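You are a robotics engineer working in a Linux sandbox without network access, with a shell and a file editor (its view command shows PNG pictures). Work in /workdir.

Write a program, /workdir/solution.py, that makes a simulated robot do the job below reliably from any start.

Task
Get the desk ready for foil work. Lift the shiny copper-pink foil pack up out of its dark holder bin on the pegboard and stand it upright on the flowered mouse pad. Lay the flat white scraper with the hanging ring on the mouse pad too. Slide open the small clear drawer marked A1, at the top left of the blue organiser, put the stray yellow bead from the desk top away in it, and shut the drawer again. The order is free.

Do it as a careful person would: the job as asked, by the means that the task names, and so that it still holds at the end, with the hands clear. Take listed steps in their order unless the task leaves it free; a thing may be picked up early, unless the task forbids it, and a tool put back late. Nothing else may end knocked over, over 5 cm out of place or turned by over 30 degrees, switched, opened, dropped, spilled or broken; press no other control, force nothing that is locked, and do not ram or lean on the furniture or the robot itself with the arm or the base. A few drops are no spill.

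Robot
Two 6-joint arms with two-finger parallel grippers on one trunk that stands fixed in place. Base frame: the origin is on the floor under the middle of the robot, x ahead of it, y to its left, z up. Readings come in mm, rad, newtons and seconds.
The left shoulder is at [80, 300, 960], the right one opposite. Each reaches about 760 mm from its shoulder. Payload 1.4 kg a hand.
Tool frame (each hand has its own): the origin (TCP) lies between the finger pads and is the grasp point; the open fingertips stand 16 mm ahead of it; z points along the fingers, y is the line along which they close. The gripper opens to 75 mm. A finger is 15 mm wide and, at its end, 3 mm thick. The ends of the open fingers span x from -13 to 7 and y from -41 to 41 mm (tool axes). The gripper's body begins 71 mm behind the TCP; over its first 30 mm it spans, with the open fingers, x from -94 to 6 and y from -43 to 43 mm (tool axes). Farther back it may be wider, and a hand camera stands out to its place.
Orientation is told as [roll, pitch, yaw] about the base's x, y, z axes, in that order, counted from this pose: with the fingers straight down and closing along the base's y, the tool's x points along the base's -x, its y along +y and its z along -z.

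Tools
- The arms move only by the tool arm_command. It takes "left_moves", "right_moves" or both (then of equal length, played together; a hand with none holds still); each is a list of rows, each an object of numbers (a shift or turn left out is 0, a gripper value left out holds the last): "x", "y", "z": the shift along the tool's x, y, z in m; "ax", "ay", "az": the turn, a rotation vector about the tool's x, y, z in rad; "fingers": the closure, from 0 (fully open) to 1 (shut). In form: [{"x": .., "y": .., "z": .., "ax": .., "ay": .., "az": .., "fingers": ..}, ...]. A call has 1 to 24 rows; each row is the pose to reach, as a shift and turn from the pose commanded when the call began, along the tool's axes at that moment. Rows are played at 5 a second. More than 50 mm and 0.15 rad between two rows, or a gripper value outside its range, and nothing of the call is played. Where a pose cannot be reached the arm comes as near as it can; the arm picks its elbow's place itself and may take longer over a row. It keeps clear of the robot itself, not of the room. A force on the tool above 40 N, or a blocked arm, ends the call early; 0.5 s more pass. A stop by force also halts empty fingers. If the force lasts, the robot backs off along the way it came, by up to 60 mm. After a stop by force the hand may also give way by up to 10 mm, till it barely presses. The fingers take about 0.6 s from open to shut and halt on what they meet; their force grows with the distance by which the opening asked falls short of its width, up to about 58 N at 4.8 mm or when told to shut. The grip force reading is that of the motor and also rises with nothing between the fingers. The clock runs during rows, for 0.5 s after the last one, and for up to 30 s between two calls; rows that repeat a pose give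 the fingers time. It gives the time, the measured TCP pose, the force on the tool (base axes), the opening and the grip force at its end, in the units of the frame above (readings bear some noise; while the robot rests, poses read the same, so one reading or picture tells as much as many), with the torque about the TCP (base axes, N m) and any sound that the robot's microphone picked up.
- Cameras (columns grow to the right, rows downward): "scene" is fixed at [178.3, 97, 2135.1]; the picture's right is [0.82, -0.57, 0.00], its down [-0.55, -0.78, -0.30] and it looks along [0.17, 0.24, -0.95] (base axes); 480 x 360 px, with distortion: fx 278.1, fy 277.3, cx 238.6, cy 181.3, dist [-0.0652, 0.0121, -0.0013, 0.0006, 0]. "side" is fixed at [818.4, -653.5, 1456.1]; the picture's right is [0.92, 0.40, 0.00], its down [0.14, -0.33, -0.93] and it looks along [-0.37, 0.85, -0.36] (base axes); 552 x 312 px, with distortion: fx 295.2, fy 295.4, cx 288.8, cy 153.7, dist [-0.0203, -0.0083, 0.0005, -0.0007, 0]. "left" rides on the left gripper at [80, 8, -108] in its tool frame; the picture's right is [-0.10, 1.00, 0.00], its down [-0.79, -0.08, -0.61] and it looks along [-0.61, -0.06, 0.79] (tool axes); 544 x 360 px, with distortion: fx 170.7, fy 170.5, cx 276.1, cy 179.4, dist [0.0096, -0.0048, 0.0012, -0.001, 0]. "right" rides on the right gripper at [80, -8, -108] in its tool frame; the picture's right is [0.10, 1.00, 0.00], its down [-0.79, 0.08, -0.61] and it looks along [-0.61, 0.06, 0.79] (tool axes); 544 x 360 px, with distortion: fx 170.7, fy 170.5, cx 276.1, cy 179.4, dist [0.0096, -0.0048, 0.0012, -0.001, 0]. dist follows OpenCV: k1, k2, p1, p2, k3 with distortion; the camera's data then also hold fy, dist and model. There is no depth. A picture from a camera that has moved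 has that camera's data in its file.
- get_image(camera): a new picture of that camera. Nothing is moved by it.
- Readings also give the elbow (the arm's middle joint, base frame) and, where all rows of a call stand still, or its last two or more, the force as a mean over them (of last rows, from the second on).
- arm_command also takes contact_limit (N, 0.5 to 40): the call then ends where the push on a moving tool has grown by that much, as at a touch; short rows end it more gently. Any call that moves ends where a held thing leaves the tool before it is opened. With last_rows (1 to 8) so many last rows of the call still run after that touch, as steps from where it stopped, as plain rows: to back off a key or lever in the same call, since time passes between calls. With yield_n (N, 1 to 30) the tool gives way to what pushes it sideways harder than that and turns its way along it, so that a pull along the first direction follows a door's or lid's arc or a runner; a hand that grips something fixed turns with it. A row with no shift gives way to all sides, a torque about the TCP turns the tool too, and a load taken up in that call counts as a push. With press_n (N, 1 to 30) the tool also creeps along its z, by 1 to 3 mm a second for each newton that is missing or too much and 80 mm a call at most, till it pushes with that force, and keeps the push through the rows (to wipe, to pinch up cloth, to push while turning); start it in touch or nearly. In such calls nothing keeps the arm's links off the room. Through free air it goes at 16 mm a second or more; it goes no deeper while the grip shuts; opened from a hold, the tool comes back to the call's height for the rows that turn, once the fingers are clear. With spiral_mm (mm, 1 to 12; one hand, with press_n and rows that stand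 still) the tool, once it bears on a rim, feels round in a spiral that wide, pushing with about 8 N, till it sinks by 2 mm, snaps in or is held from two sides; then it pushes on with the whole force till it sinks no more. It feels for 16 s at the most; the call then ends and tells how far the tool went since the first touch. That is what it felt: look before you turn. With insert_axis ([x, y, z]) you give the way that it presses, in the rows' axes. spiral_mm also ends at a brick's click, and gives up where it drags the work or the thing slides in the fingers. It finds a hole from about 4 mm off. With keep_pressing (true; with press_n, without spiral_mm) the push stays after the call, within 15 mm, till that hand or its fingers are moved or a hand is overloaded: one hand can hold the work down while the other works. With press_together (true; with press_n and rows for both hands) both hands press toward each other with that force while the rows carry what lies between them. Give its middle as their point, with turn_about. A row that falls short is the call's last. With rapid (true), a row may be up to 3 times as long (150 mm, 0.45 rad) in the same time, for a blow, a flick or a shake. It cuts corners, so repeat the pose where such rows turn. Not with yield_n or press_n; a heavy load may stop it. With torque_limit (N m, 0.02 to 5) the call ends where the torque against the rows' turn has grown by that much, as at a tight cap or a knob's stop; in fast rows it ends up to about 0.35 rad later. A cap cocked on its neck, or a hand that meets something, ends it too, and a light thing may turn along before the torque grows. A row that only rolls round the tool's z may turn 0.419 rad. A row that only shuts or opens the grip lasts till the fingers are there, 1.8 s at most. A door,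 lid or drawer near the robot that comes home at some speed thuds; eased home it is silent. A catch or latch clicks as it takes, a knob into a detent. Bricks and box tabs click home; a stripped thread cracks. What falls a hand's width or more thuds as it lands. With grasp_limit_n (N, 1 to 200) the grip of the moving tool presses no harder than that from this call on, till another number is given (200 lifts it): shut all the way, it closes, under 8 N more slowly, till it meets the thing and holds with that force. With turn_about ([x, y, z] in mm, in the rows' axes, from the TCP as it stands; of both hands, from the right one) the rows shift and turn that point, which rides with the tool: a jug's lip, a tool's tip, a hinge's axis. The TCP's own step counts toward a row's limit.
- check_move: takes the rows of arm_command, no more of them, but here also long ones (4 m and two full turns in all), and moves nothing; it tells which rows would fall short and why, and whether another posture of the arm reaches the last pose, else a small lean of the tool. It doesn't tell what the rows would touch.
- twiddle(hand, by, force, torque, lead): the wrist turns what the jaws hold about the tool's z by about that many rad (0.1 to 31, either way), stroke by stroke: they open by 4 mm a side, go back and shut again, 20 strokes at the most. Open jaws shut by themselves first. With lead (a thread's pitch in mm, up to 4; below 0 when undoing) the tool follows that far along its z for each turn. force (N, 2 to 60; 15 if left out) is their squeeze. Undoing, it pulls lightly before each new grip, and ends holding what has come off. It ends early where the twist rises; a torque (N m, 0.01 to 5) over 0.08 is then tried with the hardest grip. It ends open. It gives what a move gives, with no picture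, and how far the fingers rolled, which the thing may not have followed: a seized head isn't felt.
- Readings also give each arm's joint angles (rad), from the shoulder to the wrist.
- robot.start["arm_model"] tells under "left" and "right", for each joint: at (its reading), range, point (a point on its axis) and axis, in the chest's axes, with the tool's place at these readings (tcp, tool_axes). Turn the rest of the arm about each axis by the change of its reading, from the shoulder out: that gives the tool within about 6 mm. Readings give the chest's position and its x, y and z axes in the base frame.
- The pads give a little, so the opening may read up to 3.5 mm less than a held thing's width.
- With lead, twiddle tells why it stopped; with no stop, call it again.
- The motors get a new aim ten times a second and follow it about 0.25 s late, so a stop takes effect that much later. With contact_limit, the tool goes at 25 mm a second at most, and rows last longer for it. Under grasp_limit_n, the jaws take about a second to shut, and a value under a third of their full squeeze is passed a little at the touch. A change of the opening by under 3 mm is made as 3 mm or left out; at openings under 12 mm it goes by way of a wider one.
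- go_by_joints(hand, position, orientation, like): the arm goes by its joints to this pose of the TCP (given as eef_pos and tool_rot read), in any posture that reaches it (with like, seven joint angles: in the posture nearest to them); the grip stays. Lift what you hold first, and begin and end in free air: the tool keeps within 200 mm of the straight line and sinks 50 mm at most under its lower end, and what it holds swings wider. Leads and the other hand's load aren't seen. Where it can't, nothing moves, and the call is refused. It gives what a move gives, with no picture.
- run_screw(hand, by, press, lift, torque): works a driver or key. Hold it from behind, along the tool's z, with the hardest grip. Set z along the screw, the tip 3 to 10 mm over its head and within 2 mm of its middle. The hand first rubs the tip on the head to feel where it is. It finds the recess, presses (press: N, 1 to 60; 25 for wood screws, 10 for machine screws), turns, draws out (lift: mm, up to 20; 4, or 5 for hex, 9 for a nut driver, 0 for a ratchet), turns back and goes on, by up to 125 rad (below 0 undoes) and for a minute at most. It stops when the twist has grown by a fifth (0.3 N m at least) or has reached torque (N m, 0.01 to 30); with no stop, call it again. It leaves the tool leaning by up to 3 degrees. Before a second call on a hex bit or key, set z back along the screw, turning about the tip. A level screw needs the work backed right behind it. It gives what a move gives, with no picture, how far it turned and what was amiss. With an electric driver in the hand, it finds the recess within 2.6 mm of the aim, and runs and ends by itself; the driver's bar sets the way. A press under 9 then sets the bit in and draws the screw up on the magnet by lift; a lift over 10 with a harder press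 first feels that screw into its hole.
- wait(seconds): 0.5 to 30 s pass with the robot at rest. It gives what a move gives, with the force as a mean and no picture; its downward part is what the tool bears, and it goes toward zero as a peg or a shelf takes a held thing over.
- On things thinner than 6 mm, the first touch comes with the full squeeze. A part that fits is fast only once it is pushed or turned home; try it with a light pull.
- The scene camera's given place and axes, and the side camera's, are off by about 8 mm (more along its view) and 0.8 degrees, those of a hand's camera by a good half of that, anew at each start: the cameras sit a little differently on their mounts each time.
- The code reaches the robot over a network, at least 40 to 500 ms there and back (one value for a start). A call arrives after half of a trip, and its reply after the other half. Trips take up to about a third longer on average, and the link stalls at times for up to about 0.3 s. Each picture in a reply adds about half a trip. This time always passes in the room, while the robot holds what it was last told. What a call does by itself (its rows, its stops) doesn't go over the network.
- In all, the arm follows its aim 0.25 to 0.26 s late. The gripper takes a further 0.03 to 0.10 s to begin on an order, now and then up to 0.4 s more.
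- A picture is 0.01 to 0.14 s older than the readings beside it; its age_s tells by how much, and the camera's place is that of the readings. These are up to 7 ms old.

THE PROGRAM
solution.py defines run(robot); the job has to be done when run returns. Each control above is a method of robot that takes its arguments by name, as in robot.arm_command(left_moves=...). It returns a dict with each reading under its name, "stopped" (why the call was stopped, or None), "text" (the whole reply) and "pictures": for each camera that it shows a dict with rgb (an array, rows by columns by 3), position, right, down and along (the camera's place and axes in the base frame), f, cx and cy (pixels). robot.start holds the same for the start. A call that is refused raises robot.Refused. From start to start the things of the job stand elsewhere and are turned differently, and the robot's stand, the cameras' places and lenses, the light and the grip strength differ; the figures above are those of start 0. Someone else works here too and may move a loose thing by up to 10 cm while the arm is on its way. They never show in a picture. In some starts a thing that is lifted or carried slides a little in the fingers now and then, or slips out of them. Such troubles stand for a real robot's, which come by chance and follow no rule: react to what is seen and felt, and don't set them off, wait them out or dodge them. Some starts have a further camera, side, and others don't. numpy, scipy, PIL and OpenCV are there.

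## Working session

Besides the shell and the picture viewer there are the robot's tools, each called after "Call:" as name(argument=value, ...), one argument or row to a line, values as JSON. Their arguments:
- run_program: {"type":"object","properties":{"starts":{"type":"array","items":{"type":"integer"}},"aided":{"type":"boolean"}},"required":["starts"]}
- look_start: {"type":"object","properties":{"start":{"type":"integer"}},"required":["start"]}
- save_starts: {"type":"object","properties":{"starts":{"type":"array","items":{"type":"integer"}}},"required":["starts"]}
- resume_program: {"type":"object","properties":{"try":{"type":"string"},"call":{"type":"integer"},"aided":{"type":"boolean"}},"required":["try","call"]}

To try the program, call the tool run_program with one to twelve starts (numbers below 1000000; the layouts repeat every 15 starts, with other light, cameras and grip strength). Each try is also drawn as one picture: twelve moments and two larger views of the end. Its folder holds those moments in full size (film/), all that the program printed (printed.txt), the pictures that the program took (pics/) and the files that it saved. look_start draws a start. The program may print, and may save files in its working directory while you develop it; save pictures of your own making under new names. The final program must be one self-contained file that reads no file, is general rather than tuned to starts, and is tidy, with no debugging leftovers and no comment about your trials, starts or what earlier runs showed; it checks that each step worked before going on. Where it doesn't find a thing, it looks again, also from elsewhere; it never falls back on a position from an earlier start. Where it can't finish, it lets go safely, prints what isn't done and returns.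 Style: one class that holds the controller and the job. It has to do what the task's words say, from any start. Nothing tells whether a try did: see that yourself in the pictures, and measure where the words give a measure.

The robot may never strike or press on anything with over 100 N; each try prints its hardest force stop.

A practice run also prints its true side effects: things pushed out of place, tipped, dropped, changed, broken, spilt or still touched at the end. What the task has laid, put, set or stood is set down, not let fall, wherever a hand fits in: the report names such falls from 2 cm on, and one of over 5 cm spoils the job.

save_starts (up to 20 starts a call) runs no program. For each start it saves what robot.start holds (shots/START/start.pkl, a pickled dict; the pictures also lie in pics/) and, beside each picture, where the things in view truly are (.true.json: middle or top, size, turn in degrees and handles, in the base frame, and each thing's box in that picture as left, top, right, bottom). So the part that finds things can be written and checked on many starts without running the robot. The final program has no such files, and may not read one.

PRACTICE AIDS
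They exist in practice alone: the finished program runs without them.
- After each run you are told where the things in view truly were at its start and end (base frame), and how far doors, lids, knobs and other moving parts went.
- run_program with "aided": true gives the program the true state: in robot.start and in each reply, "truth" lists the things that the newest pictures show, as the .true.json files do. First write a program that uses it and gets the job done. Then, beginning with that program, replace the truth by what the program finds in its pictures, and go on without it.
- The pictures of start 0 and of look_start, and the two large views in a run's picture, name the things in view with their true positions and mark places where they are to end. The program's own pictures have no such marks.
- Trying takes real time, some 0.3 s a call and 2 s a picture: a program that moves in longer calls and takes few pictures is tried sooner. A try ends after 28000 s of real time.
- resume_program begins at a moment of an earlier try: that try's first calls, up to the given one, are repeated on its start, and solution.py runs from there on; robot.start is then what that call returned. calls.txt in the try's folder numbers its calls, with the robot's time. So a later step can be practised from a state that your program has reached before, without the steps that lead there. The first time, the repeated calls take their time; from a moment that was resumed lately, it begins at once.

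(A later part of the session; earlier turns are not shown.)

View /workdir/runs/015_start110/film.png

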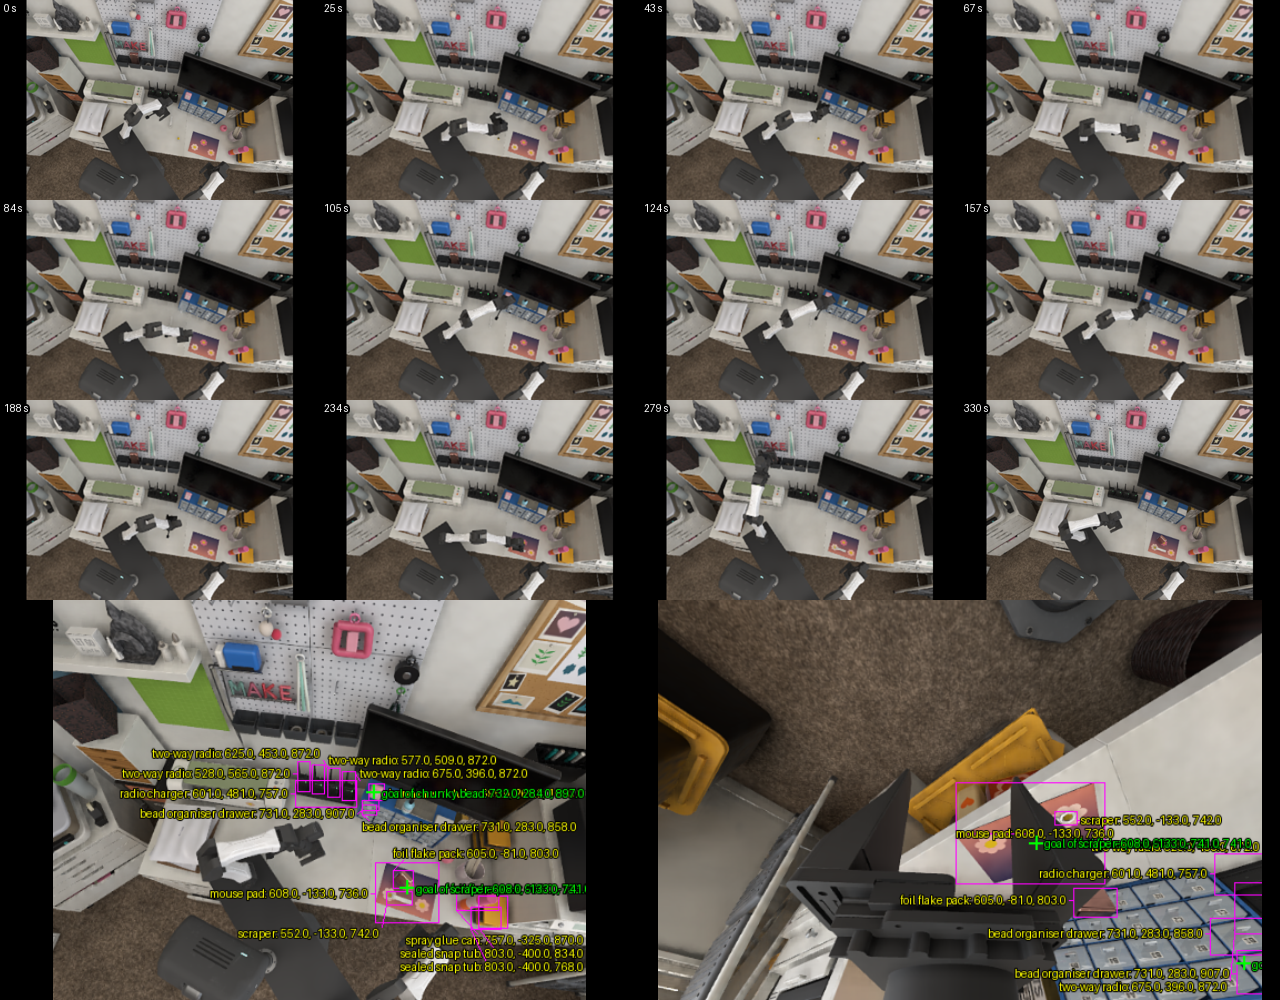

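Call:
run_program(
  starts=[200,201,202,203,204,205,206,207,208,209,210,211],
)

```text
start 200: the program ran to its end; ended at 260 s after 244 calls; force stops 0; side effects: none; picture: runs/016_start200/film.png
truly, at the start (base frame, mm): foil flake pack middle [462.0, 658.0, 1244.0], turned -45.0 degrees; mouse pad middle [608.0, -133.0, 736.0], turned 124.0 degrees; scraper middle [503.0, 220.0, 739.0], turned -45.0 degrees; bead organiser drawer middle [731.0, 283.0, 907.0], slid to 0.0 (shut 0.0, open 101.0); chunky bead middle [461.0, 52.0, 743.0], turned -146.0 degrees; bead organiser top row first drawer top [732.0, 284.0, 897.0], turned -61.0 degrees; two-way radio volume knob middle [585.0, 499.0, 883.0], turned to 0.0 degrees (shut 0.0, open 120.0); two-way radio middle [625.0, 453.0, 872.0], turned -49.0 degrees; two-way radio middle [577.0, 509.0, 872.0], turned -49.0 degrees; two-way radio talk button middle [558.0, 530.0, 837.0], slid to -0.0 (shut 0.0, open 3.0); two-way radio volume knob middle [536.0, 556.0, 883.0], turned to 0.0 degrees (shut 0.0, open 120.0); two-way radio middle [675.0, 396.0, 872.0], turned -49.0 degrees; radio charger middle [601.0, 481.0, 757.0], turned -49.0 degrees; two-way radio middle [528.0, 565.0, 872.0], turned -49.0 degrees; two-way radio talk button middle [509.0, 586.0, 837.0], slid to -0.0 (shut 0.0, open 3.0); hand cream tube middle [695.0, 260.0, 1000.0], turned -61.0 degrees
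truly, at the end (base frame, mm): foil flake pack middle [616.0, -103.0, 803.0], turned -89.0 degrees; mouse pad middle [608.0, -133.0, 736.0], turned 124.0 degrees; scraper middle [550.0, -132.0, 742.0], turned -146.0 degrees; bead organiser drawer middle [731.0, 283.0, 907.0], slid to 0.0 (shut 0.0, open 101.0); bead organiser top row first drawer top [732.0, 284.0, 897.0], turned -61.0 degrees; spray glue can middle [757.0, -325.0, 870.0], turned -45.0 degrees; hand cream tube middle [695.0, 260.0, 1000.0], turned -61.0 degrees; two-way radio middle [577.0, 509.0, 872.0], turned -49.0 degrees; two-way radio middle [625.0, 453.0, 872.0], turned -49.0 degrees; sealed snap tub middle [803.0, -400.0, 834.0], turned -48.0 degrees; two-way radio middle [528.0, 565.0, 872.0], turned -49.0 degrees; sealed snap tub middle [803.0, -400.0, 768.0], turned -43.0 degrees; two-way radio middle [675.0, 396.0, 872.0], turned -49.0 degrees; bead organiser drawer middle [731.0, 283.0, 858.0], slid to 0.0 (shut 0.0, open 101.0); radio charger middle [601.0, 481.0, 757.0], turned -49.0 degrees
truly, parts that move: bead organiser drawer slides from 0 (shut) to 101 (open) mm: 0 at the start, 0 to 87.3 on the way, 0 at the end; two-way radio volume knob turns from 0 (shut) to 120 (open) degrees: 0 at the start, 0 to 0 on the way, 0 at the end; two-way radio talk button slides from 0 (shut) to 3 (open) mm: -0 at the start, -0 to -0 on the way, -0 at the end; two-way radio volume knob turns from 0 (shut) to 120 (open) degrees: 0 at the start, 0 to 0 on the way, 0 at the end; vinyl plotter go button slides from 0 (shut) to 3 (open) mm: -0 at the start, -0 to -0 on the way, -0 at the end; two-way radio volume knob turns from 0 (shut) to 120 (open) degrees: 0 at the start, 0 to 0 on the way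, 0 at the end; vinyl plotter load button slides from 0 (shut) to 3 (open) mm: -0 at the start, -0 to -0 on the way, -0 at the end; two-way radio volume knob turns from 0 (shut) to 120 (open) degrees: 0 at the start, 0 to 0 on the way, 0 at the end
The desk is ready.

start 201: the program ran to its end; ended at 350 s after 323 calls; force stops 0; side effects: none; picture: runs/016_start201/film.png
truly, at the start (base frame, mm): foil flake pack middle [426.0, 694.0, 1244.0], turned -45.0 degrees; mouse pad middle [574.0, -34.0, 736.0], turned 131.0 degrees; scraper middle [468.0, 256.0, 739.0], turned -45.0 degrees; bead organiser drawer middle [696.0, 318.0, 907.0], slid to 0.0 (shut 0.0, open 101.0); chunky bead middle [360.0, 67.0, 743.0], turned 78.0 degrees; two-way radio volume knob middle [598.0, 478.0, 883.0], turned to 0.0 degrees (shut 0.0, open 120.0); two-way radio talk button middle [572.0, 509.0, 837.0], slid to -0.0 (shut 0.0, open 3.0); two-way radio volume knob middle [648.0, 422.0, 883.0], turned to 0.0 degrees (shut 0.0, open 120.0); two-way radio middle [590.0, 488.0, 872.0], turned -49.0 degrees; two-way radio volume knob middle [550.0, 534.0, 883.0], turned to 0.0 degrees (shut 0.0, open 120.0); two-way radio middle [639.0, 432.0, 872.0], turned -49.0 degrees; hand cream tube middle [660.0, 295.0, 1000.0], turned -61.0 degrees; two-way radio middle [541.0, 544.0, 872.0], turned -49.0 degrees; bead organiser drawer middle [696.0, 318.0, 858.0], slid to 0.0 (shut 0.0, open 101.0); two-way radio talk button middle [523.0, 565.0, 837.0], slid to -0.0 (shut 0.0, open 3.0); radio charger middle [566.0, 516.0, 757.0], turned -49.0 degrees
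truly, at the end (base frame, mm): foil flake pack middle [641.0, -77.0, 803.0], turned -143.0 degrees; mouse pad middle [574.0, -34.0, 736.0], turned 131.0 degrees; scraper middle [513.0, -37.0, 742.0], turned -139.0 degrees; bead organiser drawer middle [696.0, 318.0, 907.0], slid to 0.0 (shut 0.0, open 101.0); spray glue can middle [721.0, -290.0, 870.0], turned -45.0 degrees; hand cream tube middle [660.0, 295.0, 1000.0], turned -61.0 degrees; sealed snap tub middle [767.0, -364.0, 834.0], turned -48.0 degrees; two-way radio volume knob middle [598.0, 478.0, 883.0], turned to 0.0 degrees (shut 0.0, open 120.0); sealed snap tub middle [767.0, -364.0, 768.0], turned -43.0 degrees; two-way radio volume knob middle [550.0, 534.0, 883.0], turned to 0.0 degrees (shut 0.0, open 120.0); vinyl plotter go button middle [346.0, 622.0, 882.0], slid to -0.0 (shut 0.0, open 3.0); two-way radio volume knob middle [648.0, 422.0, 883.0], turned to 0.0 degrees (shut 0.0, open 120.0); two-way radio middle [590.0, 488.0, 872.0], turned -49.0 degrees; two-way radio volume knob middle [501.0, 591.0, 883.0], turned to 0.0 degrees (shut 0.0, open 120.0); bead organiser drawer middle [696.0, 318.0, 858.0], slid to 0.0 (shut 0.0, open 101.0); two-way radio middle [639.0, 432.0, 872.0], turned -49.0 degrees
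truly, parts that move: bead organiser drawer slides from 0 (shut) to 101 (open) mm: 0 at the start, 0 to 86.9 on the way, 0 at the end; two-way radio volume knob turns from 0 (shut) to 120 (open) degrees: 0 at the start, 0 to 0 on the way, 0 at the end; two-way radio talk button slides from 0 (shut) to 3 (open) mm: -0 at the start, -0 to -0 on the way, -0 at the end; two-way radio volume knob turns from 0 (shut) to 120 (open) degrees: 0 at the start, 0 to 0 on the way, 0 at the end; two-way radio volume knob turns from 0 (shut) to 120 (open) degrees: 0 at the start, 0 to 0 on the way, 0 at the end; vinyl plotter go button slides from 0 (shut) to 3 (open) mm: -0 at the start, -0 to -0 on the way, -0 at the end; two-way radio volume knob turns from 0 (shut) to 120 (open) degrees: 0 at the start, 0 to 0 on the way, 0 at the end; two-way radio volume knob turns from 0 (shut) to 120 (open) degrees: 0 at the start, 0 to 0 on the way, 0 at the end
put_bead_in_drawer: the fingers missed the bead
lay_scraper: the fingers missed the scraper
The desk is ready.

start 202: the program ran to its end; ended at 305 s after 242 calls; force stops 0; side effects: none; picture: runs/016_start202/film.png
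truly, at the start (base frame, mm): foil flake pack middle [356.0, 694.0, 1244.0], turned -45.0 degrees; mouse pad middle [521.0, -5.0, 736.0], turned -40.0 degrees; scraper middle [397.0, 256.0, 739.0], turned -45.0 degrees; bead organiser drawer middle [625.0, 318.0, 907.0], slid to 0.0 (shut 0.0, open 101.0); chunky bead middle [306.0, 15.0, 743.0], turned -50.0 degrees; two-way radio volume knob middle [528.0, 478.0, 883.0], turned to 0.0 degrees (shut 0.0, open 120.0); hand cream tube middle [589.0, 295.0, 1000.0], turned -61.0 degrees; two-way radio middle [568.0, 432.0, 872.0], turned -49.0 degrees; bead organiser drawer middle [625.0, 318.0, 858.0], slid to 0.0 (shut 0.0, open 101.0); two-way radio middle [519.0, 488.0, 872.0], turned -49.0 degrees; two-way radio talk button middle [501.0, 509.0, 837.0], slid to -0.0 (shut 0.0, open 3.0); bead organiser drawer middle [625.0, 318.0, 809.0], slid to 0.0 (shut 0.0, open 101.0); two-way radio volume knob middle [479.0, 534.0, 883.0], turned to 0.0 degrees (shut 0.0, open 120.0); spray glue can middle [651.0, -290.0, 870.0], turned -45.0 degrees; bead organiser drawer middle [625.0, 318.0, 760.0], slid to 0.0 (shut 0.0, open 101.0); two-way radio middle [471.0, 544.0, 872.0], turned -49.0 degrees
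truly, at the end (base frame, mm): foil flake pack middle [484.0, 60.0, 803.0], turned -121.0 degrees; mouse pad middle [521.0, -5.0, 736.0], turned -40.0 degrees; scraper middle [496.0, -40.0, 742.0], turned -130.0 degrees; bead organiser drawer middle [625.0, 318.0, 907.0], slid to 0.0 (shut 0.0, open 101.0); chunky bead middle [616.0, 317.0, 907.0], turned 33.0 degrees; spray glue can middle [651.0, -290.0, 870.0], turned -45.0 degrees; hand cream tube middle [589.0, 295.0, 1000.0], turned -61.0 degrees; sealed snap tub middle [697.0, -364.0, 834.0], turned -48.0 degrees; sealed snap tub middle [697.0, -364.0, 768.0], turned -43.0 degrees; bead organiser drawer middle [625.0, 318.0, 858.0], slid to 0.0 (shut 0.0, open 101.0); hand gel bottle middle [657.0, 168.0, 1003.0], turned -45.0 degrees; two-way radio middle [568.0, 432.0, 872.0], turned -49.0 degrees; bead organiser drawer middle [662.0, 252.0, 907.0], slid to 0.0 (shut 0.0, open 101.0); two-way radio middle [519.0, 488.0, 872.0], turned -49.0 degrees; bead organiser drawer middle [625.0, 318.0, 809.0], slid to 0.0 (shut 0.0, open 101.0); bead organiser drawer middle [662.0, 252.0, 858.0], slid to 0.0 (shut 0.0, open 101.0)
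truly, parts that move: bead organiser drawer slides from 0 (shut) to 101 (open) mm: 0 at the start, 0 to 87.1 on the way, 0 at the end; two-way radio volume knob turns from 0 (shut) to 120 (open) degrees: 0 at the start, 0 to 0 on the way, 0 at the end; two-way radio talk button slides from 0 (shut) to 3 (open) mm: -0 at the start, -0 to -0 on the way, -0 at the end; two-way radio volume knob turns from 0 (shut) to 120 (open) degrees: 0 at the start, 0 to 0 on the way, 0 at the end; two-way radio volume knob turns from 0 (shut) to 120 (open) degrees: 0 at the start, 0 to 0 on the way, 0 at the end; two-way radio volume knob turns from 0 (shut) to 120 (open) degrees: 0 at the start, 0 to 0 on the way, 0 at the end; pliers moving handle turns from 0 (shut) to 35 (open) degrees: -0 at the start, -0 to -0 on the way, -0 at the end
The desk is ready.

start 203: the program ran to its end; ended at 340 s after 378 calls; force stops 0; side effects: none; picture: runs/016_start203/film.png
truly, at the start (base frame, mm): foil flake pack middle [320.0, 658.0, 1244.0], turned -45.0 degrees; mouse pad middle [460.0, -26.0, 736.0], turned 154.0 degrees; scraper middle [362.0, 220.0, 739.0], turned -45.0 degrees; bead organiser drawer middle [589.0, 283.0, 907.0], slid to 0.0 (shut 0.0, open 101.0); chunky bead middle [249.0, 71.0, 743.0], turned 7.0 degrees; spray glue can middle [615.0, -325.0, 870.0], turned -45.0 degrees; two-way radio talk button middle [466.0, 474.0, 837.0], slid to -0.0 (shut 0.0, open 3.0); two-way radio volume knob middle [444.0, 499.0, 883.0], turned to 0.0 degrees (shut 0.0, open 120.0); two-way radio middle [484.0, 453.0, 872.0], turned -49.0 degrees; two-way radio middle [533.0, 396.0, 872.0], turned -49.0 degrees; two-way radio middle [435.0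, 509.0, 872.0], turned -49.0 degrees; two-way radio talk button middle [417.0, 530.0, 837.0], slid to -0.0 (shut 0.0, open 3.0); two-way radio volume knob middle [395.0, 556.0, 883.0], turned to 0.0 degrees (shut 0.0, open 120.0); radio charger middle [460.0, 481.0, 757.0], turned -49.0 degrees; hand cream tube middle [554.0, 260.0, 1000.0], turned -61.0 degrees; bead organiser drawer middle [589.0, 283.0, 858.0], slid to 0.0 (shut 0.0, open 101.0)
truly, at the end (base frame, mm): foil flake pack middle [387.0, -21.0, 803.0], turned -135.0 degrees; mouse pad middle [460.0, -29.0, 736.0], turned 154.0 degrees; scraper middle [482.0, 9.0, 742.0], turned -115.0 degrees; bead organiser drawer middle [590.0, 283.0, 907.0], slid to 0.0 (shut 0.0, open 101.0); chunky bead middle [226.0, 136.0, 743.0], turned 6.0 degrees; spray glue can middle [615.0, -325.0, 870.0], turned -45.0 degrees; hand cream tube middle [554.0, 260.0, 1000.0], turned -61.0 degrees; sealed snap tub middle [661.0, -400.0, 834.0], turned -48.0 degrees; sealed snap tub middle [661.0, -400.0, 768.0], turned -43.0 degrees; bead tube middle [608.0, 213.0, 907.0], turned 28.0 degrees; bead organiser drawer middle [590.0, 283.0, 858.0], slid to 0.0 (shut 0.0, open 101.0); bead tube middle [570.0, 280.0, 808.0], turned 30.0 degrees; two-way radio middle [533.0, 396.0, 872.0], turned -49.0 degrees; two-way radio middle [484.0, 453.0, 872.0], turned -49.0 degrees; bead tube middle [607.0, 213.0, 857.0], turned 30.0 degrees; bead organiser drawer middle [627.0, 216.0, 907.0], slid to 0.0 (shut 0.0, open 101.0)
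truly, parts that move: bead organiser drawer slides from 0 (shut) to 101 (open) mm: 0 at the start, 0 to 86.6 on the way, 0 at the end; two-way radio talk button slides from 0 (shut) to 3 (open) mm: -0 at the start, -0 to -0 on the way, -0 at the end; two-way radio volume knob turns from 0 (shut) to 120 (open) degrees: 0 at the start, 0 to 0 on the way, 0 at the end; two-way radio volume knob turns from 0 (shut) to 120 (open) degrees: 0 at the start, 0 to 0 on the way, 0 at the end; two-way radio volume knob turns from 0 (shut) to 120 (open) degrees: 0 at the start, 0 to 0 on the way, 0 at the end; two-way radio volume knob turns from 0 (shut) to 120 (open) degrees: 0 at the start, 0 to 0 on the way, 0 at the end; two-way radio volume knob turns from 0 (shut) to 120 (open) degrees: 0 at the start, 0 to 0 on the way, 0 at the end; vinyl plotter go button slides from 0 (shut) to 3 (open) mm: -0 at the start, -0 to -0 on the way, -0 at the end
put_bead_in_drawer: there is no room to grasp
put_bead_in_drawer: there is no room to grasp
put_bead_in_drawer: there is no room to grasp
put_bead_in_drawer: there is no room to grasp
put_bead_in_drawer: there is no room to grasp
Not done: the bead in drawer A1.

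start 204: the program ran to its end; ended at 269 s after 252 calls; force stops 0; side effects: none; picture: runs/016_start204/film.png
truly, at the start (base frame, mm): foil flake pack middle [356.0, 623.0, 1244.0], turned -45.0 degrees; mouse pad middle [450.0, -132.0, 736.0], turned -141.0 degrees; scraper middle [397.0, 185.0, 739.0], turned -45.0 degrees; bead organiser drawer middle [625.0, 248.0, 907.0], slid to 0.0 (shut 0.0, open 101.0); chunky bead middle [294.0, 13.0, 743.0], turned -180.0 degrees; two-way radio volume knob middle [528.0, 408.0, 883.0], turned to 0.0 degrees (shut 0.0, open 120.0); two-way radio talk button middle [501.0, 439.0, 837.0], slid to -0.0 (shut 0.0, open 3.0); two-way radio middle [519.0, 418.0, 872.0], turned -49.0 degrees; two-way radio volume knob middle [479.0, 464.0, 883.0], turned to 0.0 degrees (shut 0.0, open 120.0); two-way radio middle [568.0, 361.0, 872.0], turned -49.0 degrees; two-way radio middle [471.0, 473.0, 872.0], turned -49.0 degrees; two-way radio talk button middle [452.0, 495.0, 837.0], slid to -0.0 (shut 0.0, open 3.0); radio charger middle [495.0, 445.0, 757.0], turned -49.0 degrees; two-way radio volume knob middle [430.0, 520.0, 883.0], turned to 0.0 degrees (shut 0.0, open 120.0); bead organiser drawer middle [625.0, 248.0, 858.0], slid to 0.0 (shut 0.0, open 101.0); hand cream tube middle [589.0, 225.0, 1000.0], turned -61.0 degrees
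truly, at the end (base frame, mm): foil flake pack middle [434.0, -157.0, 803.0], turned -141.0 degrees; mouse pad middle [450.0, -132.0, 736.0], turned -141.0 degrees; scraper middle [510.0, -87.0, 742.0], turned -142.0 degrees; bead organiser drawer middle [625.0, 248.0, 907.0], slid to 0.0 (shut 0.0, open 101.0); spray glue can middle [651.0, -361.0, 870.0], turned -45.0 degrees; hand cream tube middle [589.0, 225.0, 1000.0], turned -61.0 degrees; two-way radio volume knob middle [528.0, 408.0, 883.0], turned to 0.0 degrees (shut 0.0, open 120.0); two-way radio volume knob middle [479.0, 464.0, 883.0], turned to 0.0 degrees (shut 0.0, open 120.0); two-way radio volume knob middle [577.0, 351.0, 883.0], turned to 0.0 degrees (shut 0.0, open 120.0); two-way radio middle [519.0, 418.0, 872.0], turned -49.0 degrees; two-way radio volume knob middle [430.0, 520.0, 883.0], turned to 0.0 degrees (shut 0.0, open 120.0); sealed snap tub middle [697.0, -435.0, 834.0], turned -48.0 degrees; vinyl plotter go button middle [276.0, 552.0, 882.0], slid to -0.0 (shut 0.0, open 3.0); two-way radio middle [471.0, 473.0, 872.0], turned -49.0 degrees; two-way radio middle [568.0, 361.0, 872.0], turned -49.0 degrees; bead organiser drawer middle [625.0, 248.0, 858.0], slid to 0.0 (shut 0.0, open 101.0)
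truly, parts that move: bead organiser drawer slides from 0 (shut) to 101 (open) mm: 0 at the start, 0 to 86.3 on the way, 0 at the end; two-way radio volume knob turns from 0 (shut) to 120 (open) degrees: 0 at the start, 0 to 0 on the way, 0 at the end; two-way radio talk button slides from 0 (shut) to 3 (open) mm: -0 at the start, -0 to -0 on the way, -0 at the end; two-way radio volume knob turns from 0 (shut) to 120 (open) degrees: 0 at the start, 0 to 0 on the way, 0 at the end; two-way radio volume knob turns from 0 (shut) to 120 (open) degrees: 0 at the start, 0 to 0 on the way, 0 at the end; two-way radio volume knob turns from 0 (shut) to 120 (open) degrees: 0 at the start, 0 to 0 on the way, 0 at the end; two-way radio volume knob turns from 0 (shut) to 120 (open) degrees: 0 at the start, 0 to 0 on the way, 0 at the end; vinyl plotter go button slides from 0 (shut) to 3 (open) mm: -0 at the start, -0 to -0 on the way, -0 at the end
The desk is ready.

start 205: the program ran to its end; ended at 313 s after 296 calls; force stops 0; side effects: none; picture: runs/016_start205/film.png
truly, at the start (base frame, mm): foil flake pack middle [426.0, 623.0, 1244.0], turned -45.0 degrees; mouse pad middle [543.0, -76.0, 736.0], turned -114.0 degrees; scraper middle [468.0, 185.0, 739.0], turned -45.0 degrees; bead organiser drawer middle [696.0, 248.0, 907.0], slid to 0.0 (shut 0.0, open 101.0); chunky bead middle [361.0, 12.0, 743.0], turned 127.0 degrees; bead organiser top row first drawer top [697.0, 248.0, 897.0], turned -61.0 degrees; two-way radio volume knob middle [550.0, 464.0, 883.0], turned to 0.0 degrees (shut 0.0, open 120.0); two-way radio middle [590.0, 418.0, 872.0], turned -49.0 degrees; two-way radio middle [541.0, 473.0, 872.0], turned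 -49.0 degrees; two-way radio talk button middle [523.0, 495.0, 837.0], slid to -0.0 (shut 0.0, open 3.0); two-way radio volume knob middle [501.0, 520.0, 883.0], turned to 0.0 degrees (shut 0.0, open 120.0); two-way radio volume knob middle [648.0, 351.0, 883.0], turned to 0.0 degrees (shut 0.0, open 120.0); two-way radio middle [639.0, 361.0, 872.0], turned -49.0 degrees; two-way radio middle [492.0, 530.0, 872.0], turned -49.0 degrees; radio charger middle [566.0, 445.0, 757.0], turned -49.0 degrees; two-way radio talk button middle [474.0, 551.0, 837.0], slid to -0.0 (shut 0.0, open 3.0)
truly, at the end (base frame, mm): foil flake pack middle [558.0, -109.0, 803.0], turned -130.0 degrees; mouse pad middle [545.0, -73.0, 736.0], turned -114.0 degrees; scraper middle [578.0, -12.0, 742.0], turned -112.0 degrees; bead organiser drawer middle [696.0, 248.0, 907.0], slid to 0.0 (shut 0.0, open 101.0); bead organiser top row first drawer top [697.0, 248.0, 897.0], turned -61.0 degrees; spray glue can middle [721.0, -361.0, 870.0], turned -45.0 degrees; hand cream tube middle [660.0, 225.0, 1000.0], turned -61.0 degrees; two-way radio middle [541.0, 473.0, 872.0], turned -49.0 degrees; two-way radio middle [590.0, 418.0, 872.0], turned -49.0 degrees; two-way radio volume knob middle [648.0, 351.0, 883.0], turned to 0.0 degrees (shut 0.0, open 120.0); two-way radio middle [492.0, 530.0, 872.0], turned -49.0 degrees; two-way radio middle [639.0, 361.0, 872.0], turned -49.0 degrees; bead tube middle [676.0, 245.0, 857.0], turned 30.0 degrees; sealed snap tub middle [767.0, -435.0, 834.0], turned -48.0 degrees; radio charger middle [566.0, 445.0, 757.0], turned -49.0 degrees; sealed snap tub middle [767.0, -435.0, 768.0], turned -43.0 degrees
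truly, parts that move: bead organiser drawer slides from 0 (shut) to 101 (open) mm: 0 at the start, 0 to 88.1 on the way, 0 at the end; two-way radio volume knob turns from 0 (shut) to 120 (open) degrees: 0 at the start, 0 to 0 on the way, 0 at the end; two-way radio talk button slides from 0 (shut) to 3 (open) mm: -0 at the start, -0 to -0 on the way, -0 at the end; two-way radio volume knob turns from 0 (shut) to 120 (open) degrees: 0 at the start, 0 to 0 on the way, 0 at the end; two-way radio volume knob turns from 0 (shut) to 120 (open) degrees: 0 at the start, 0 to 0 on the way, 0 at the end; vinyl plotter go button slides from 0 (shut) to 3 (open) mm: -0 at the start, -0 to -0 on the way, -0 at the end; two-way radio volume knob turns from 0 (shut) to 120 (open) degrees: 0 at the start, 0 to 0 on the way, 0 at the end; vinyl plotter load button slides from 0 (shut) to 3 (open) mm: -0 at the start, -0 to -0 on the way, -0 at the end
put_bead_in_drawer: the fingers missed the bead
The desk is ready.

start 206: the program ran to its end; ended at 275 s after 248 calls; force stops 0; side effects: none; picture: runs/016_start206/film.png
truly, at the start (base frame, mm): foil flake pack middle [356.0, 623.0, 1244.0], turned -45.0 degrees; mouse pad middle [494.0, -151.0, 736.0], turned 65.0 degrees; scraper middle [397.0, 185.0, 739.0], turned -45.0 degrees; bead organiser drawer middle [625.0, 248.0, 907.0], slid to 0.0 (shut 0.0, open 101.0); chunky bead middle [301.0, -45.0, 743.0], turned -176.0 degrees; two-way radio talk button middle [501.0, 439.0, 837.0], slid to -0.0 (shut 0.0, open 3.0); two-way radio middle [519.0, 418.0, 872.0], turned -49.0 degrees; two-way radio volume knob middle [479.0, 464.0, 883.0], turned to 0.0 degrees (shut 0.0, open 120.0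); two-way radio middle [568.0, 361.0, 872.0], turned -49.0 degrees; two-way radio middle [471.0, 473.0, 872.0], turned -49.0 degrees; two-way radio talk button middle [452.0, 495.0, 837.0], slid to -0.0 (shut 0.0, open 3.0); radio charger middle [495.0, 445.0, 757.0], turned -49.0 degrees; two-way radio volume knob middle [430.0, 520.0, 883.0], turned to 0.0 degrees (shut 0.0, open 120.0); bead organiser drawer middle [625.0, 248.0, 858.0], slid to 0.0 (shut 0.0, open 101.0); hand cream tube middle [589.0, 225.0, 1000.0], turned -61.0 degrees; two-way radio middle [421.0, 530.0, 872.0], turned -49.0 degrees
truly, at the end (base frame, mm): foil flake pack middle [468.0, -165.0, 803.0], turned -140.0 degrees; mouse pad middle [494.0, -151.0, 736.0], turned 65.0 degrees; scraper middle [536.0, -94.0, 742.0], turned -117.0 degrees; bead organiser drawer middle [625.0, 248.0, 907.0], slid to 0.0 (shut 0.0, open 101.0); spray glue can middle [651.0, -361.0, 870.0], turned -45.0 degrees; hand cream tube middle [589.0, 225.0, 1000.0], turned -61.0 degrees; two-way radio middle [519.0, 418.0, 872.0], turned -49.0 degrees; vinyl plotter go button middle [276.0, 552.0, 882.0], slid to -0.0 (shut 0.0, open 3.0); two-way radio middle [471.0, 473.0, 872.0], turned -49.0 degrees; sealed snap tub middle [697.0, -435.0, 834.0], turned -48.0 degrees; two-way radio middle [568.0, 361.0, 872.0], turned -49.0 degrees; bead organiser drawer middle [625.0, 248.0, 858.0], slid to 0.0 (shut 0.0, open 101.0); sealed snap tub middle [697.0, -435.0, 768.0], turned -43.0 degrees; two-way radio middle [421.0, 530.0, 872.0], turned -49.0 degrees; radio charger middle [495.0, 445.0, 757.0], turned -49.0 degrees; bead organiser drawer middle [625.0, 248.0, 809.0], slid to 0.0 (shut 0.0, open 101.0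)
truly, parts that move: bead organiser drawer slides from 0 (shut) to 101 (open) mm: 0 at the start, 0 to 87.4 on the way, 0 at the end; two-way radio talk button slides from 0 (shut) to 3 (open) mm: -0 at the start, -0 to -0 on the way, -0 at the end; two-way radio volume knob turns from 0 (shut) to 120 (open) degrees: 0 at the start, 0 to 0 on the way, 0 at the end; two-way radio volume knob turns from 0 (shut) to 120 (open) degrees: 0 at the start, 0 to 0 on the way, 0 at the end; two-way radio volume knob turns from 0 (shut) to 120 (open) degrees: 0 at the start, 0 to 0 on the way, 0 at the end; two-way radio volume knob turns from 0 (shut) to 120 (open) degrees: 0 at the start, 0 to 0 on the way, 0 at the end; two-way radio volume knob turns from 0 (shut) to 120 (open) degrees: 0 at the start, 0 to 0 on the way, 0 at the end; vinyl plotter go button slides from 0 (shut) to 3 (open) mm: -0 at the start, -0 to -0 on the way, -0 at the end
The desk is ready.

start 207: the program ran to its end; ended at 404 s after 257 calls; force stops 0; side effects: none; picture: runs/016_start207/film.png
truly, at the start (base frame, mm): foil flake pack middle [462.0, 658.0, 1244.0], turned -45.0 degrees; mouse pad middle [523.0, 26.0, 736.0], turned -123.0 degrees; scraper middle [503.0, 220.0, 739.0], turned -45.0 degrees; bead organiser drawer middle [731.0, 283.0, 907.0], slid to 0.0 (shut 0.0, open 101.0); chunky bead middle [371.0, 91.0, 743.0], turned -154.0 degrees; bead organiser top row first drawer top [732.0, 284.0, 897.0], turned -61.0 degrees; two-way radio volume knob middle [585.0, 499.0, 883.0], turned to 0.0 degrees (shut 0.0, open 120.0); two-way radio volume knob middle [634.0, 443.0, 883.0], turned to 0.0 degrees (shut 0.0, open 120.0); two-way radio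 middle [625.0, 453.0, 872.0], turned -49.0 degrees; two-way radio middle [577.0, 509.0, 872.0], turned -49.0 degrees; two-way radio talk button middle [558.0, 530.0, 837.0], slid to -0.0 (shut 0.0, open 3.0); vinyl plotter go button middle [382.0, 587.0, 882.0], slid to -0.0 (shut 0.0, open 3.0); two-way radio volume knob middle [536.0, 556.0, 883.0], turned to 0.0 degrees (shut 0.0, open 120.0); two-way radio volume knob middle [683.0, 386.0, 883.0], turned to 0.0 degrees (shut 0.0, open 120.0); two-way radio middle [675.0, 396.0, 872.0], turned -49.0 degrees; radio charger middle [601.0, 481.0, 757.0], turned -49.0 degrees
truly, at the end (base frame, mm): foil flake pack middle [559.0, 28.0, 803.0], turned -119.0 degrees; mouse pad middle [522.0, 24.0, 736.0], turned -123.0 degrees; scraper middle [484.0, -36.0, 742.0], turned -122.0 degrees; bead organiser drawer middle [731.0, 283.0, 907.0], slid to 0.0 (shut 0.0, open 101.0); chunky bead middle [720.0, 279.0, 907.0], turned -92.0 degrees; bead organiser top row first drawer top [732.0, 284.0, 897.0], turned -61.0 degrees; spray glue can middle [757.0, -325.0, 870.0], turned -45.0 degrees; vinyl plotter go button middle [382.0, 587.0, 882.0], slid to -0.0 (shut 0.0, open 3.0); vinyl plotter load button middle [403.0, 608.0, 882.0], slid to -0.0 (shut 0.0, open 3.0); hand cream tube middle [695.0, 260.0, 1000.0], turned -61.0 degrees; two-way radio volume knob middle [585.0, 499.0, 883.0], turned to 0.0 degrees (shut 0.0, open 120.0); two-way radio volume knob middle [634.0, 443.0, 883.0], turned to 0.0 degrees (shut 0.0, open 120.0); two-way radio volume knob middle [536.0, 556.0, 883.0], turned to 0.0 degrees (shut 0.0, open 120.0); sealed snap tub middle [803.0, -400.0, 834.0], turned -48.0 degrees; two-way radio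 middle [577.0, 509.0, 872.0], turned -49.0 degrees; vinyl plotter power button middle [424.0, 629.0, 882.0], slid to -0.0 (shut 0.0, open 3.0)
truly, parts that move: bead organiser drawer slides from 0 (shut) to 101 (open) mm: 0 at the start, 0 to 83.8 on the way, 0 at the end; two-way radio volume knob turns from 0 (shut) to 120 (open) degrees: 0 at the start, 0 to 0 on the way, 0 at the end; two-way radio volume knob turns from 0 (shut) to 120 (open) degrees: 0 at the start, 0 to 0 on the way, 0 at the end; two-way radio talk button slides from 0 (shut) to 3 (open) mm: -0 at the start, -0 to -0 on the way, -0 at the end; vinyl plotter go button slides from 0 (shut) to 3 (open) mm: -0 at the start, -0 to -0 on the way, -0 at the end; two-way radio volume knob turns from 0 (shut) to 120 (open) degrees: 0 at the start, 0 to 0 on the way, 0 at the end; two-way radio volume knob turns from 0 (shut) to 120 (open) degrees: 0 at the start, 0 to 0 on the way, 0 at the end; vinyl plotter load button slides from 0 (shut) to 3 (open) mm: -0 at the start, -0 to -0 on the way, -0 at the end
The desk is ready.

start 208: the program ran to its end; ended at 328 s after 303 calls; force stops 0; side effects: none; picture: runs/016_start208/film.png
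truly, at the start (base frame, mm): foil flake pack middle [414.0, 617.0, 1244.0], turned 129.0 degrees; mouse pad middle [551.0, -73.0, 736.0], turned 105.0 degrees; scraper middle [468.0, 185.0, 739.0], turned -45.0 degrees; bead organiser drawer middle [696.0, 248.0, 907.0], slid to 0.0 (shut 0.0, open 101.0); chunky bead middle [343.0, -4.0, 743.0], turned 21.0 degrees; bead organiser top row first drawer top [697.0, 248.0, 897.0], turned -61.0 degrees; two-way radio volume knob middle [550.0, 464.0, 883.0], turned to 0.0 degrees (shut 0.0, open 120.0); two-way radio middle [590.0, 418.0, 872.0], turned -49.0 degrees; two-way radio middle [541.0, 473.0, 872.0], turned -49.0 degrees; two-way radio talk button middle [523.0, 495.0, 837.0], slid to -0.0 (shut 0.0, open 3.0); two-way radio volume knob middle [501.0, 520.0, 883.0], turned to 0.0 degrees (shut 0.0, open 120.0); two-way radio middle [639.0, 361.0, 872.0], turned -49.0 degrees; two-way radio middle [492.0, 530.0, 872.0], turned -49.0 degrees; radio charger middle [566.0, 445.0, 757.0], turned -49.0 degrees; two-way radio talk button middle [474.0, 551.0, 837.0], slid to -0.0 (shut 0.0, open 3.0); hand cream tube middle [660.0, 225.0, 1000.0], turned -61.0 degrees
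truly, at the end (base frame, mm): foil flake pack middle [565.0, -16.0, 803.0], turned 94.0 degrees; mouse pad middle [550.0, -73.0, 736.0], turned 105.0 degrees; scraper middle [503.0, -84.0, 742.0], turned -165.0 degrees; bead organiser drawer middle [696.0, 248.0, 907.0], slid to 0.0 (shut 0.0, open 101.0); chunky bead middle [687.0, 241.0, 907.0], turned 88.0 degrees; bead organiser top row first drawer top [697.0, 248.0, 897.0], turned -61.0 degrees; spray glue can middle [721.0, -361.0, 870.0], turned -45.0 degrees; hand cream tube middle [660.0, 225.0, 1000.0], turned -61.0 degrees; two-way radio middle [541.0, 473.0, 872.0], turned -49.0 degrees; two-way radio middle [590.0, 418.0, 872.0], turned -49.0 degrees; two-way radio middle [492.0, 530.0, 872.0], turned -49.0 degrees; two-way radio middle [639.0, 361.0, 872.0], turned -49.0 degrees; sealed snap tub middle [767.0, -435.0, 834.0], turned -48.0 degrees; radio charger middle [566.0, 445.0, 757.0], turned -49.0 degrees; bead organiser drawer middle [696.0, 248.0, 858.0], slid to 0.0 (shut 0.0, open 101.0); sealed snap tub middle [767.0, -435.0, 768.0], turned -43.0 degrees
truly, parts that move: bead organiser drawer slides from 0 (shut) to 101 (open) mm: 0 at the start, 0 to 85.4 on the way, 0 at the end; two-way radio volume knob turns from 0 (shut) to 120 (open) degrees: 0 at the start, 0 to 0 on the way, 0 at the end; two-way radio talk button slides from 0 (shut) to 3 (open) mm: -0 at the start, -0 to -0 on the way, -0 at the end; two-way radio volume knob turns from 0 (shut) to 120 (open) degrees: 0 at the start, 0 to 0 on the way, 0 at the end; vinyl plotter go button slides from 0 (shut) to 3 (open) mm: -0 at the start, -0 to -0 on the way, -0 at the end; two-way radio volume knob turns from 0 (shut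) to 120 (open) degrees: 0 at the start, 0 to 0 on the way, 0 at the end; vinyl plotter load button slides from 0 (shut) to 3 (open) mm: -0 at the start, -0 to -0 on the way, -0 at the end; two-way radio volume knob turns from 0 (shut) to 120 (open) degrees: 0 at the start, 0 to 0 on the way, 0 at the end
put_bead_in_drawer: the fingers missed the bead
The desk is ready.

start 209: the program ran to its end; ended at 340 s after 308 calls; force stops 0; side effects: none; picture: runs/016_start209/film.png
truly, at the start (base frame, mm): foil flake pack middle [426.0, 694.0, 1244.0], turned -45.0 degrees; mouse pad middle [559.0, -34.0, 736.0], turned -12.0 degrees; scraper middle [468.0, 256.0, 739.0], turned -45.0 degrees; bead organiser drawer middle [696.0, 318.0, 907.0], slid to 0.0 (shut 0.0, open 101.0); chunky bead middle [280.0, 52.0, 743.0], turned 150.0 degrees; two-way radio volume knob middle [598.0, 478.0, 883.0], turned to 0.0 degrees (shut 0.0, open 120.0); two-way radio middle [590.0, 488.0, 872.0], turned -49.0 degrees; two-way radio volume knob middle [550.0, 534.0, 883.0], turned to 0.0 degrees (shut 0.0, open 120.0); hand cream tube middle [660.0, 295.0, 1000.0], turned -61.0 degrees; two-way radio middle [639.0, 432.0, 872.0], turned -49.0 degrees; two-way radio middle [541.0, 544.0, 872.0], turned -49.0 degrees; two-way radio talk button middle [523.0, 565.0, 837.0], slid to -0.0 (shut 0.0, open 3.0); bead organiser drawer middle [696.0, 318.0, 858.0], slid to 0.0 (shut 0.0, open 101.0); radio charger middle [566.0, 516.0, 757.0], turned -49.0 degrees; bead organiser drawer middle [696.0, 318.0, 809.0], slid to 0.0 (shut 0.0, open 101.0); two-way radio volume knob middle [501.0, 591.0, 883.0], turned to 0.0 degrees (shut 0.0, open 120.0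)
truly, at the end (base frame, mm): foil flake pack middle [588.0, -12.0, 803.0], turned -158.0 degrees; mouse pad middle [559.0, -34.0, 736.0], turned -12.0 degrees; scraper middle [489.0, -16.0, 742.0], turned 168.0 degrees; bead organiser drawer middle [696.0, 319.0, 907.0], slid to 0.0 (shut 0.0, open 101.0); spray glue can middle [721.0, -290.0, 870.0], turned -45.0 degrees; hand cream tube middle [660.0, 295.0, 1000.0], turned -61.0 degrees; sealed snap tub middle [767.0, -364.0, 834.0], turned -48.0 degrees; sealed snap tub middle [767.0, -364.0, 768.0], turned -43.0 degrees; vinyl plotter go button middle [346.0, 622.0, 882.0], slid to -0.0 (shut 0.0, open 3.0); two-way radio volume knob middle [598.0, 478.0, 883.0], turned to 0.0 degrees (shut 0.0, open 120.0); two-way radio volume knob middle [550.0, 534.0, 883.0], turned to 0.0 degrees (shut 0.0, open 120.0); two-way radio middle [590.0, 488.0, 872.0], turned -49.0 degrees; two-way radio volume knob middle [501.0, 591.0, 883.0], turned to 0.0 degrees (shut 0.0, open 120.0); vinyl plotter load button middle [368.0, 643.0, 882.0], slid to -0.0 (shut 0.0, open 3.0); two-way radio middle [541.0, 544.0, 872.0], turned -49.0 degrees; bead organiser drawer middle [696.0, 319.0, 858.0], slid to 0.0 (shut 0.0, open 101.0)
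truly, parts that move: bead organiser drawer slides from 0 (shut) to 101 (open) mm: 0 at the start, 0 to 87.5 on the way, 0 at the end; two-way radio volume knob turns from 0 (shut) to 120 (open) degrees: 0 at the start, 0 to 0 on the way, 0 at the end; two-way radio volume knob turns from 0 (shut) to 120 (open) degrees: 0 at the start, 0 to 0 on the way, 0 at the end; two-way radio talk button slides from 0 (shut) to 3 (open) mm: -0 at the start, -0 to -0 on the way, -0 at the end; two-way radio volume knob turns from 0 (shut) to 120 (open) degrees: 0 at the start, 0 to 0 on the way, 0 at the end; vinyl plotter go button slides from 0 (shut) to 3 (open) mm: -0 at the start, -0 to -0 on the way, -0 at the end; two-way radio volume knob turns from 0 (shut) to 120 (open) degrees: 0 at the start, 0 to 0 on the way, 0 at the end; vinyl plotter load button slides from 0 (shut) to 3 (open) mm: -0 at the start, -0 to -0 on the way, -0 at the end
put_bead_in_drawer: the fingers missed the bead
The desk is ready.

start 210: the program ran to its end; ended at 265 s after 244 calls; force stops 0; side effects: none; picture: runs/016_start210/film.png
truly, at the start (base frame, mm): foil flake pack middle [391.0, 658.0, 1244.0], turned -45.0 degrees; mouse pad middle [480.0, -21.0, 736.0], turned -152.0 degrees; scraper middle [432.0, 220.0, 739.0], turned -45.0 degrees; bead organiser drawer middle [660.0, 283.0, 907.0], slid to 0.0 (shut 0.0, open 101.0); chunky bead middle [354.0, 99.0, 743.0], turned -147.0 degrees; bead organiser top row first drawer top [661.0, 284.0, 897.0], turned -61.0 degrees; two-way radio volume knob middle [563.0, 443.0, 883.0], turned to 0.0 degrees (shut 0.0, open 120.0); two-way radio talk button middle [536.0, 474.0, 837.0], slid to -0.0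 (shut 0.0, open 3.0); two-way radio middle [555.0, 453.0, 872.0], turned -49.0 degrees; two-way radio volume knob middle [515.0, 499.0, 883.0], turned to 0.0 degrees (shut 0.0, open 120.0); two-way radio middle [604.0, 396.0, 872.0], turned -49.0 degrees; two-way radio middle [506.0, 509.0, 872.0], turned -49.0 degrees; two-way radio talk button middle [488.0, 530.0, 837.0], slid to -0.0 (shut 0.0, open 3.0); hand cream tube middle [624.0, 260.0, 1000.0], turned -61.0 degrees; radio charger middle [530.0, 481.0, 757.0], turned -49.0 degrees; bead organiser drawer middle [660.0, 283.0, 858.0], slid to 0.0 (shut 0.0, open 101.0)
truly, at the end (base frame, mm): foil flake pack middle [515.0, -31.0, 803.0], turned -128.0 degrees; mouse pad middle [480.0, -21.0, 736.0], turned -152.0 degrees; scraper middle [417.0, -56.0, 742.0], turned -151.0 degrees; bead organiser drawer middle [660.0, 283.0, 907.0], slid to 0.0 (shut 0.0, open 101.0); chunky bead middle [663.0, 281.0, 907.0], turned -87.0 degrees; bead organiser top row first drawer top [661.0, 284.0, 897.0], turned -61.0 degrees; spray glue can middle [686.0, -325.0, 870.0], turned -45.0 degrees; hand cream tube middle [624.0, 260.0, 1000.0], turned -61.0 degrees; two-way radio volume knob middle [563.0, 443.0, 883.0], turned to 0.0 degrees (shut 0.0, open 120.0); sealed snap tub middle [732.0, -400.0, 834.0], turned -48.0 degrees; two-way radio middle [555.0, 453.0, 872.0], turned -49.0 degrees; two-way radio middle [604.0, 396.0, 872.0], turned -49.0 degrees; sealed snap tub middle [732.0, -400.0, 768.0], turned -43.0 degrees; two-way radio middle [506.0, 509.0, 872.0], turned -49.0 degrees; bead organiser drawer middle [660.0, 283.0, 858.0], slid to 0.0 (shut 0.0, open 101.0); bead organiser drawer middle [660.0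, 283.0, 809.0], slid to 0.0 (shut 0.0, open 101.0)
truly, parts that move: bead organiser drawer slides from 0 (shut) to 101 (open) mm: 0 at the start, 0 to 86.8 on the way, 0 at the end; two-way radio volume knob turns from 0 (shut) to 120 (open) degrees: 0 at the start, 0 to 0 on the way, 0 at the end; two-way radio talk button slides from 0 (shut) to 3 (open) mm: -0 at the start, -0 to -0 on the way, -0 at the end; two-way radio volume knob turns from 0 (shut) to 120 (open) degrees: 0 at the start, 0 to 0 on the way, 0 at the end; two-way radio volume knob turns from 0 (shut) to 120 (open) degrees: 0 at the start, 0 to 0 on the way, 0 at the end; two-way radio volume knob turns from 0 (shut) to 120 (open) degrees: 0 at the start, 0 to 0 on the way, 0 at the end; vinyl plotter go button slides from 0 (shut) to 3 (open) mm: -0 at the start, -0 to -0 on the way, -0 at the end; two-way radio volume knob turns from 0 (shut) to 120 (open) degrees: 0 at the start, 0 to 0 on the way, 0 at the end
The desk is ready.

start 211: the program ran to its end; ended at 263 s after 245 calls; force stops 0; side effects: none; picture: runs/016_start211/film.png
truly, at the start (base frame, mm): foil flake pack middle [391.0, 729.0, 1244.0], turned -45.0 degrees; mouse pad middle [500.0, -30.0, 736.0], turned -107.0 degrees; scraper middle [432.0, 291.0, 739.0], turned -45.0 degrees; bead organiser drawer middle [660.0, 354.0, 907.0], slid to 0.0 (shut 0.0, open 101.0); chunky bead middle [303.0, 199.0, 743.0], turned 138.0 degrees; hand cream tube middle [624.0, 331.0, 1000.0], turned -61.0 degrees; two-way radio volume knob middle [612.0, 457.0, 883.0], turned to 0.0 degrees (shut 0.0, open 120.0); bead organiser drawer middle [660.0, 354.0, 858.0], slid to 0.0 (shut 0.0, open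 101.0); two-way radio volume knob middle [563.0, 514.0, 883.0], turned to 0.0 degrees (shut 0.0, open 120.0); two-way radio middle [604.0, 467.0, 872.0], turned -49.0 degrees; bead organiser drawer middle [660.0, 354.0, 809.0], slid to 0.0 (shut 0.0, open 101.0); two-way radio middle [555.0, 524.0, 872.0], turned -49.0 degrees; two-way radio talk button middle [536.0, 545.0, 837.0], slid to -0.0 (shut 0.0, open 3.0); spray glue can middle [686.0, -255.0, 870.0], turned -45.0 degrees; two-way radio volume knob middle [515.0, 570.0, 883.0], turned to 0.0 degrees (shut 0.0, open 120.0); bead organiser drawer middle [660.0, 354.0, 760.0], slid to 0.0 (shut 0.0, open 101.0)
truly, at the end (base frame, mm): foil flake pack middle [499.0, -59.0, 803.0], turned -129.0 degrees; mouse pad middle [500.0, -31.0, 736.0], turned -107.0 degrees; scraper middle [521.0, 35.0, 742.0], turned -106.0 degrees; bead organiser drawer middle [660.0, 354.0, 907.0], slid to 0.0 (shut 0.0, open 101.0); chunky bead middle [645.0, 346.0, 907.0], turned -165.0 degrees; spray glue can middle [686.0, -255.0, 870.0], turned -45.0 degrees; sealed snap tub middle [732.0, -329.0, 834.0], turned -48.0 degrees; hand cream tube middle [624.0, 331.0, 1000.0], turned -61.0 degrees; sealed snap tub middle [732.0, -329.0, 768.0], turned -43.0 degrees; two-way radio volume knob middle [563.0, 514.0, 883.0], turned to 0.0 degrees (shut 0.0, open 120.0); two-way radio volume knob middle [612.0, 457.0, 883.0], turned to 0.0 degrees (shut 0.0, open 120.0); hand gel bottle middle [693.0, 203.0, 1003.0], turned -45.0 degrees; bead tube middle [641.0, 350.0, 808.0], turned 30.0 degrees; bead organiser drawer middle [660.0, 354.0, 858.0], slid to 0.0 (shut 0.0, open 101.0); bead tube middle [678.0, 284.0, 857.0], turned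 30.0 degrees; two-way radio volume knob middle [515.0, 570.0, 883.0], turned to 0.0 degrees (shut 0.0, open 120.0)
truly, parts that move: bead organiser drawer slides from 0 (shut) to 101 (open) mm: 0 at the start, 0 to 87 on the way, 0 at the end; two-way radio volume knob turns from 0 (shut) to 120 (open) degrees: 0 at the start, 0 to 0 on the way, 0 at the end; two-way radio volume knob turns from 0 (shut) to 120 (open) degrees: 0 at the start, 0 to 0 on the way, 0 at the end; two-way radio talk button slides from 0 (shut) to 3 (open) mm: -0 at the start, -0 to -0 on the way, -0 at the end; two-way radio volume knob turns from 0 (shut) to 120 (open) degrees: 0 at the start, 0 to 0 on the way, 0 at the end; two-way radio volume knob turns from 0 (shut) to 120 (open) degrees: 0 at the start, 0 to 0 on the way, 0 at the end; vinyl plotter go button slides from 0 (shut) to 3 (open) mm: -0 at the start, -0 to -0 on the way, -0 at the end; vinyl plotter load button slides from 0 (shut) to 3 (open) mm: -0 at the start, -0 to -0 on the way, -0 at the end
The desk is ready.
```

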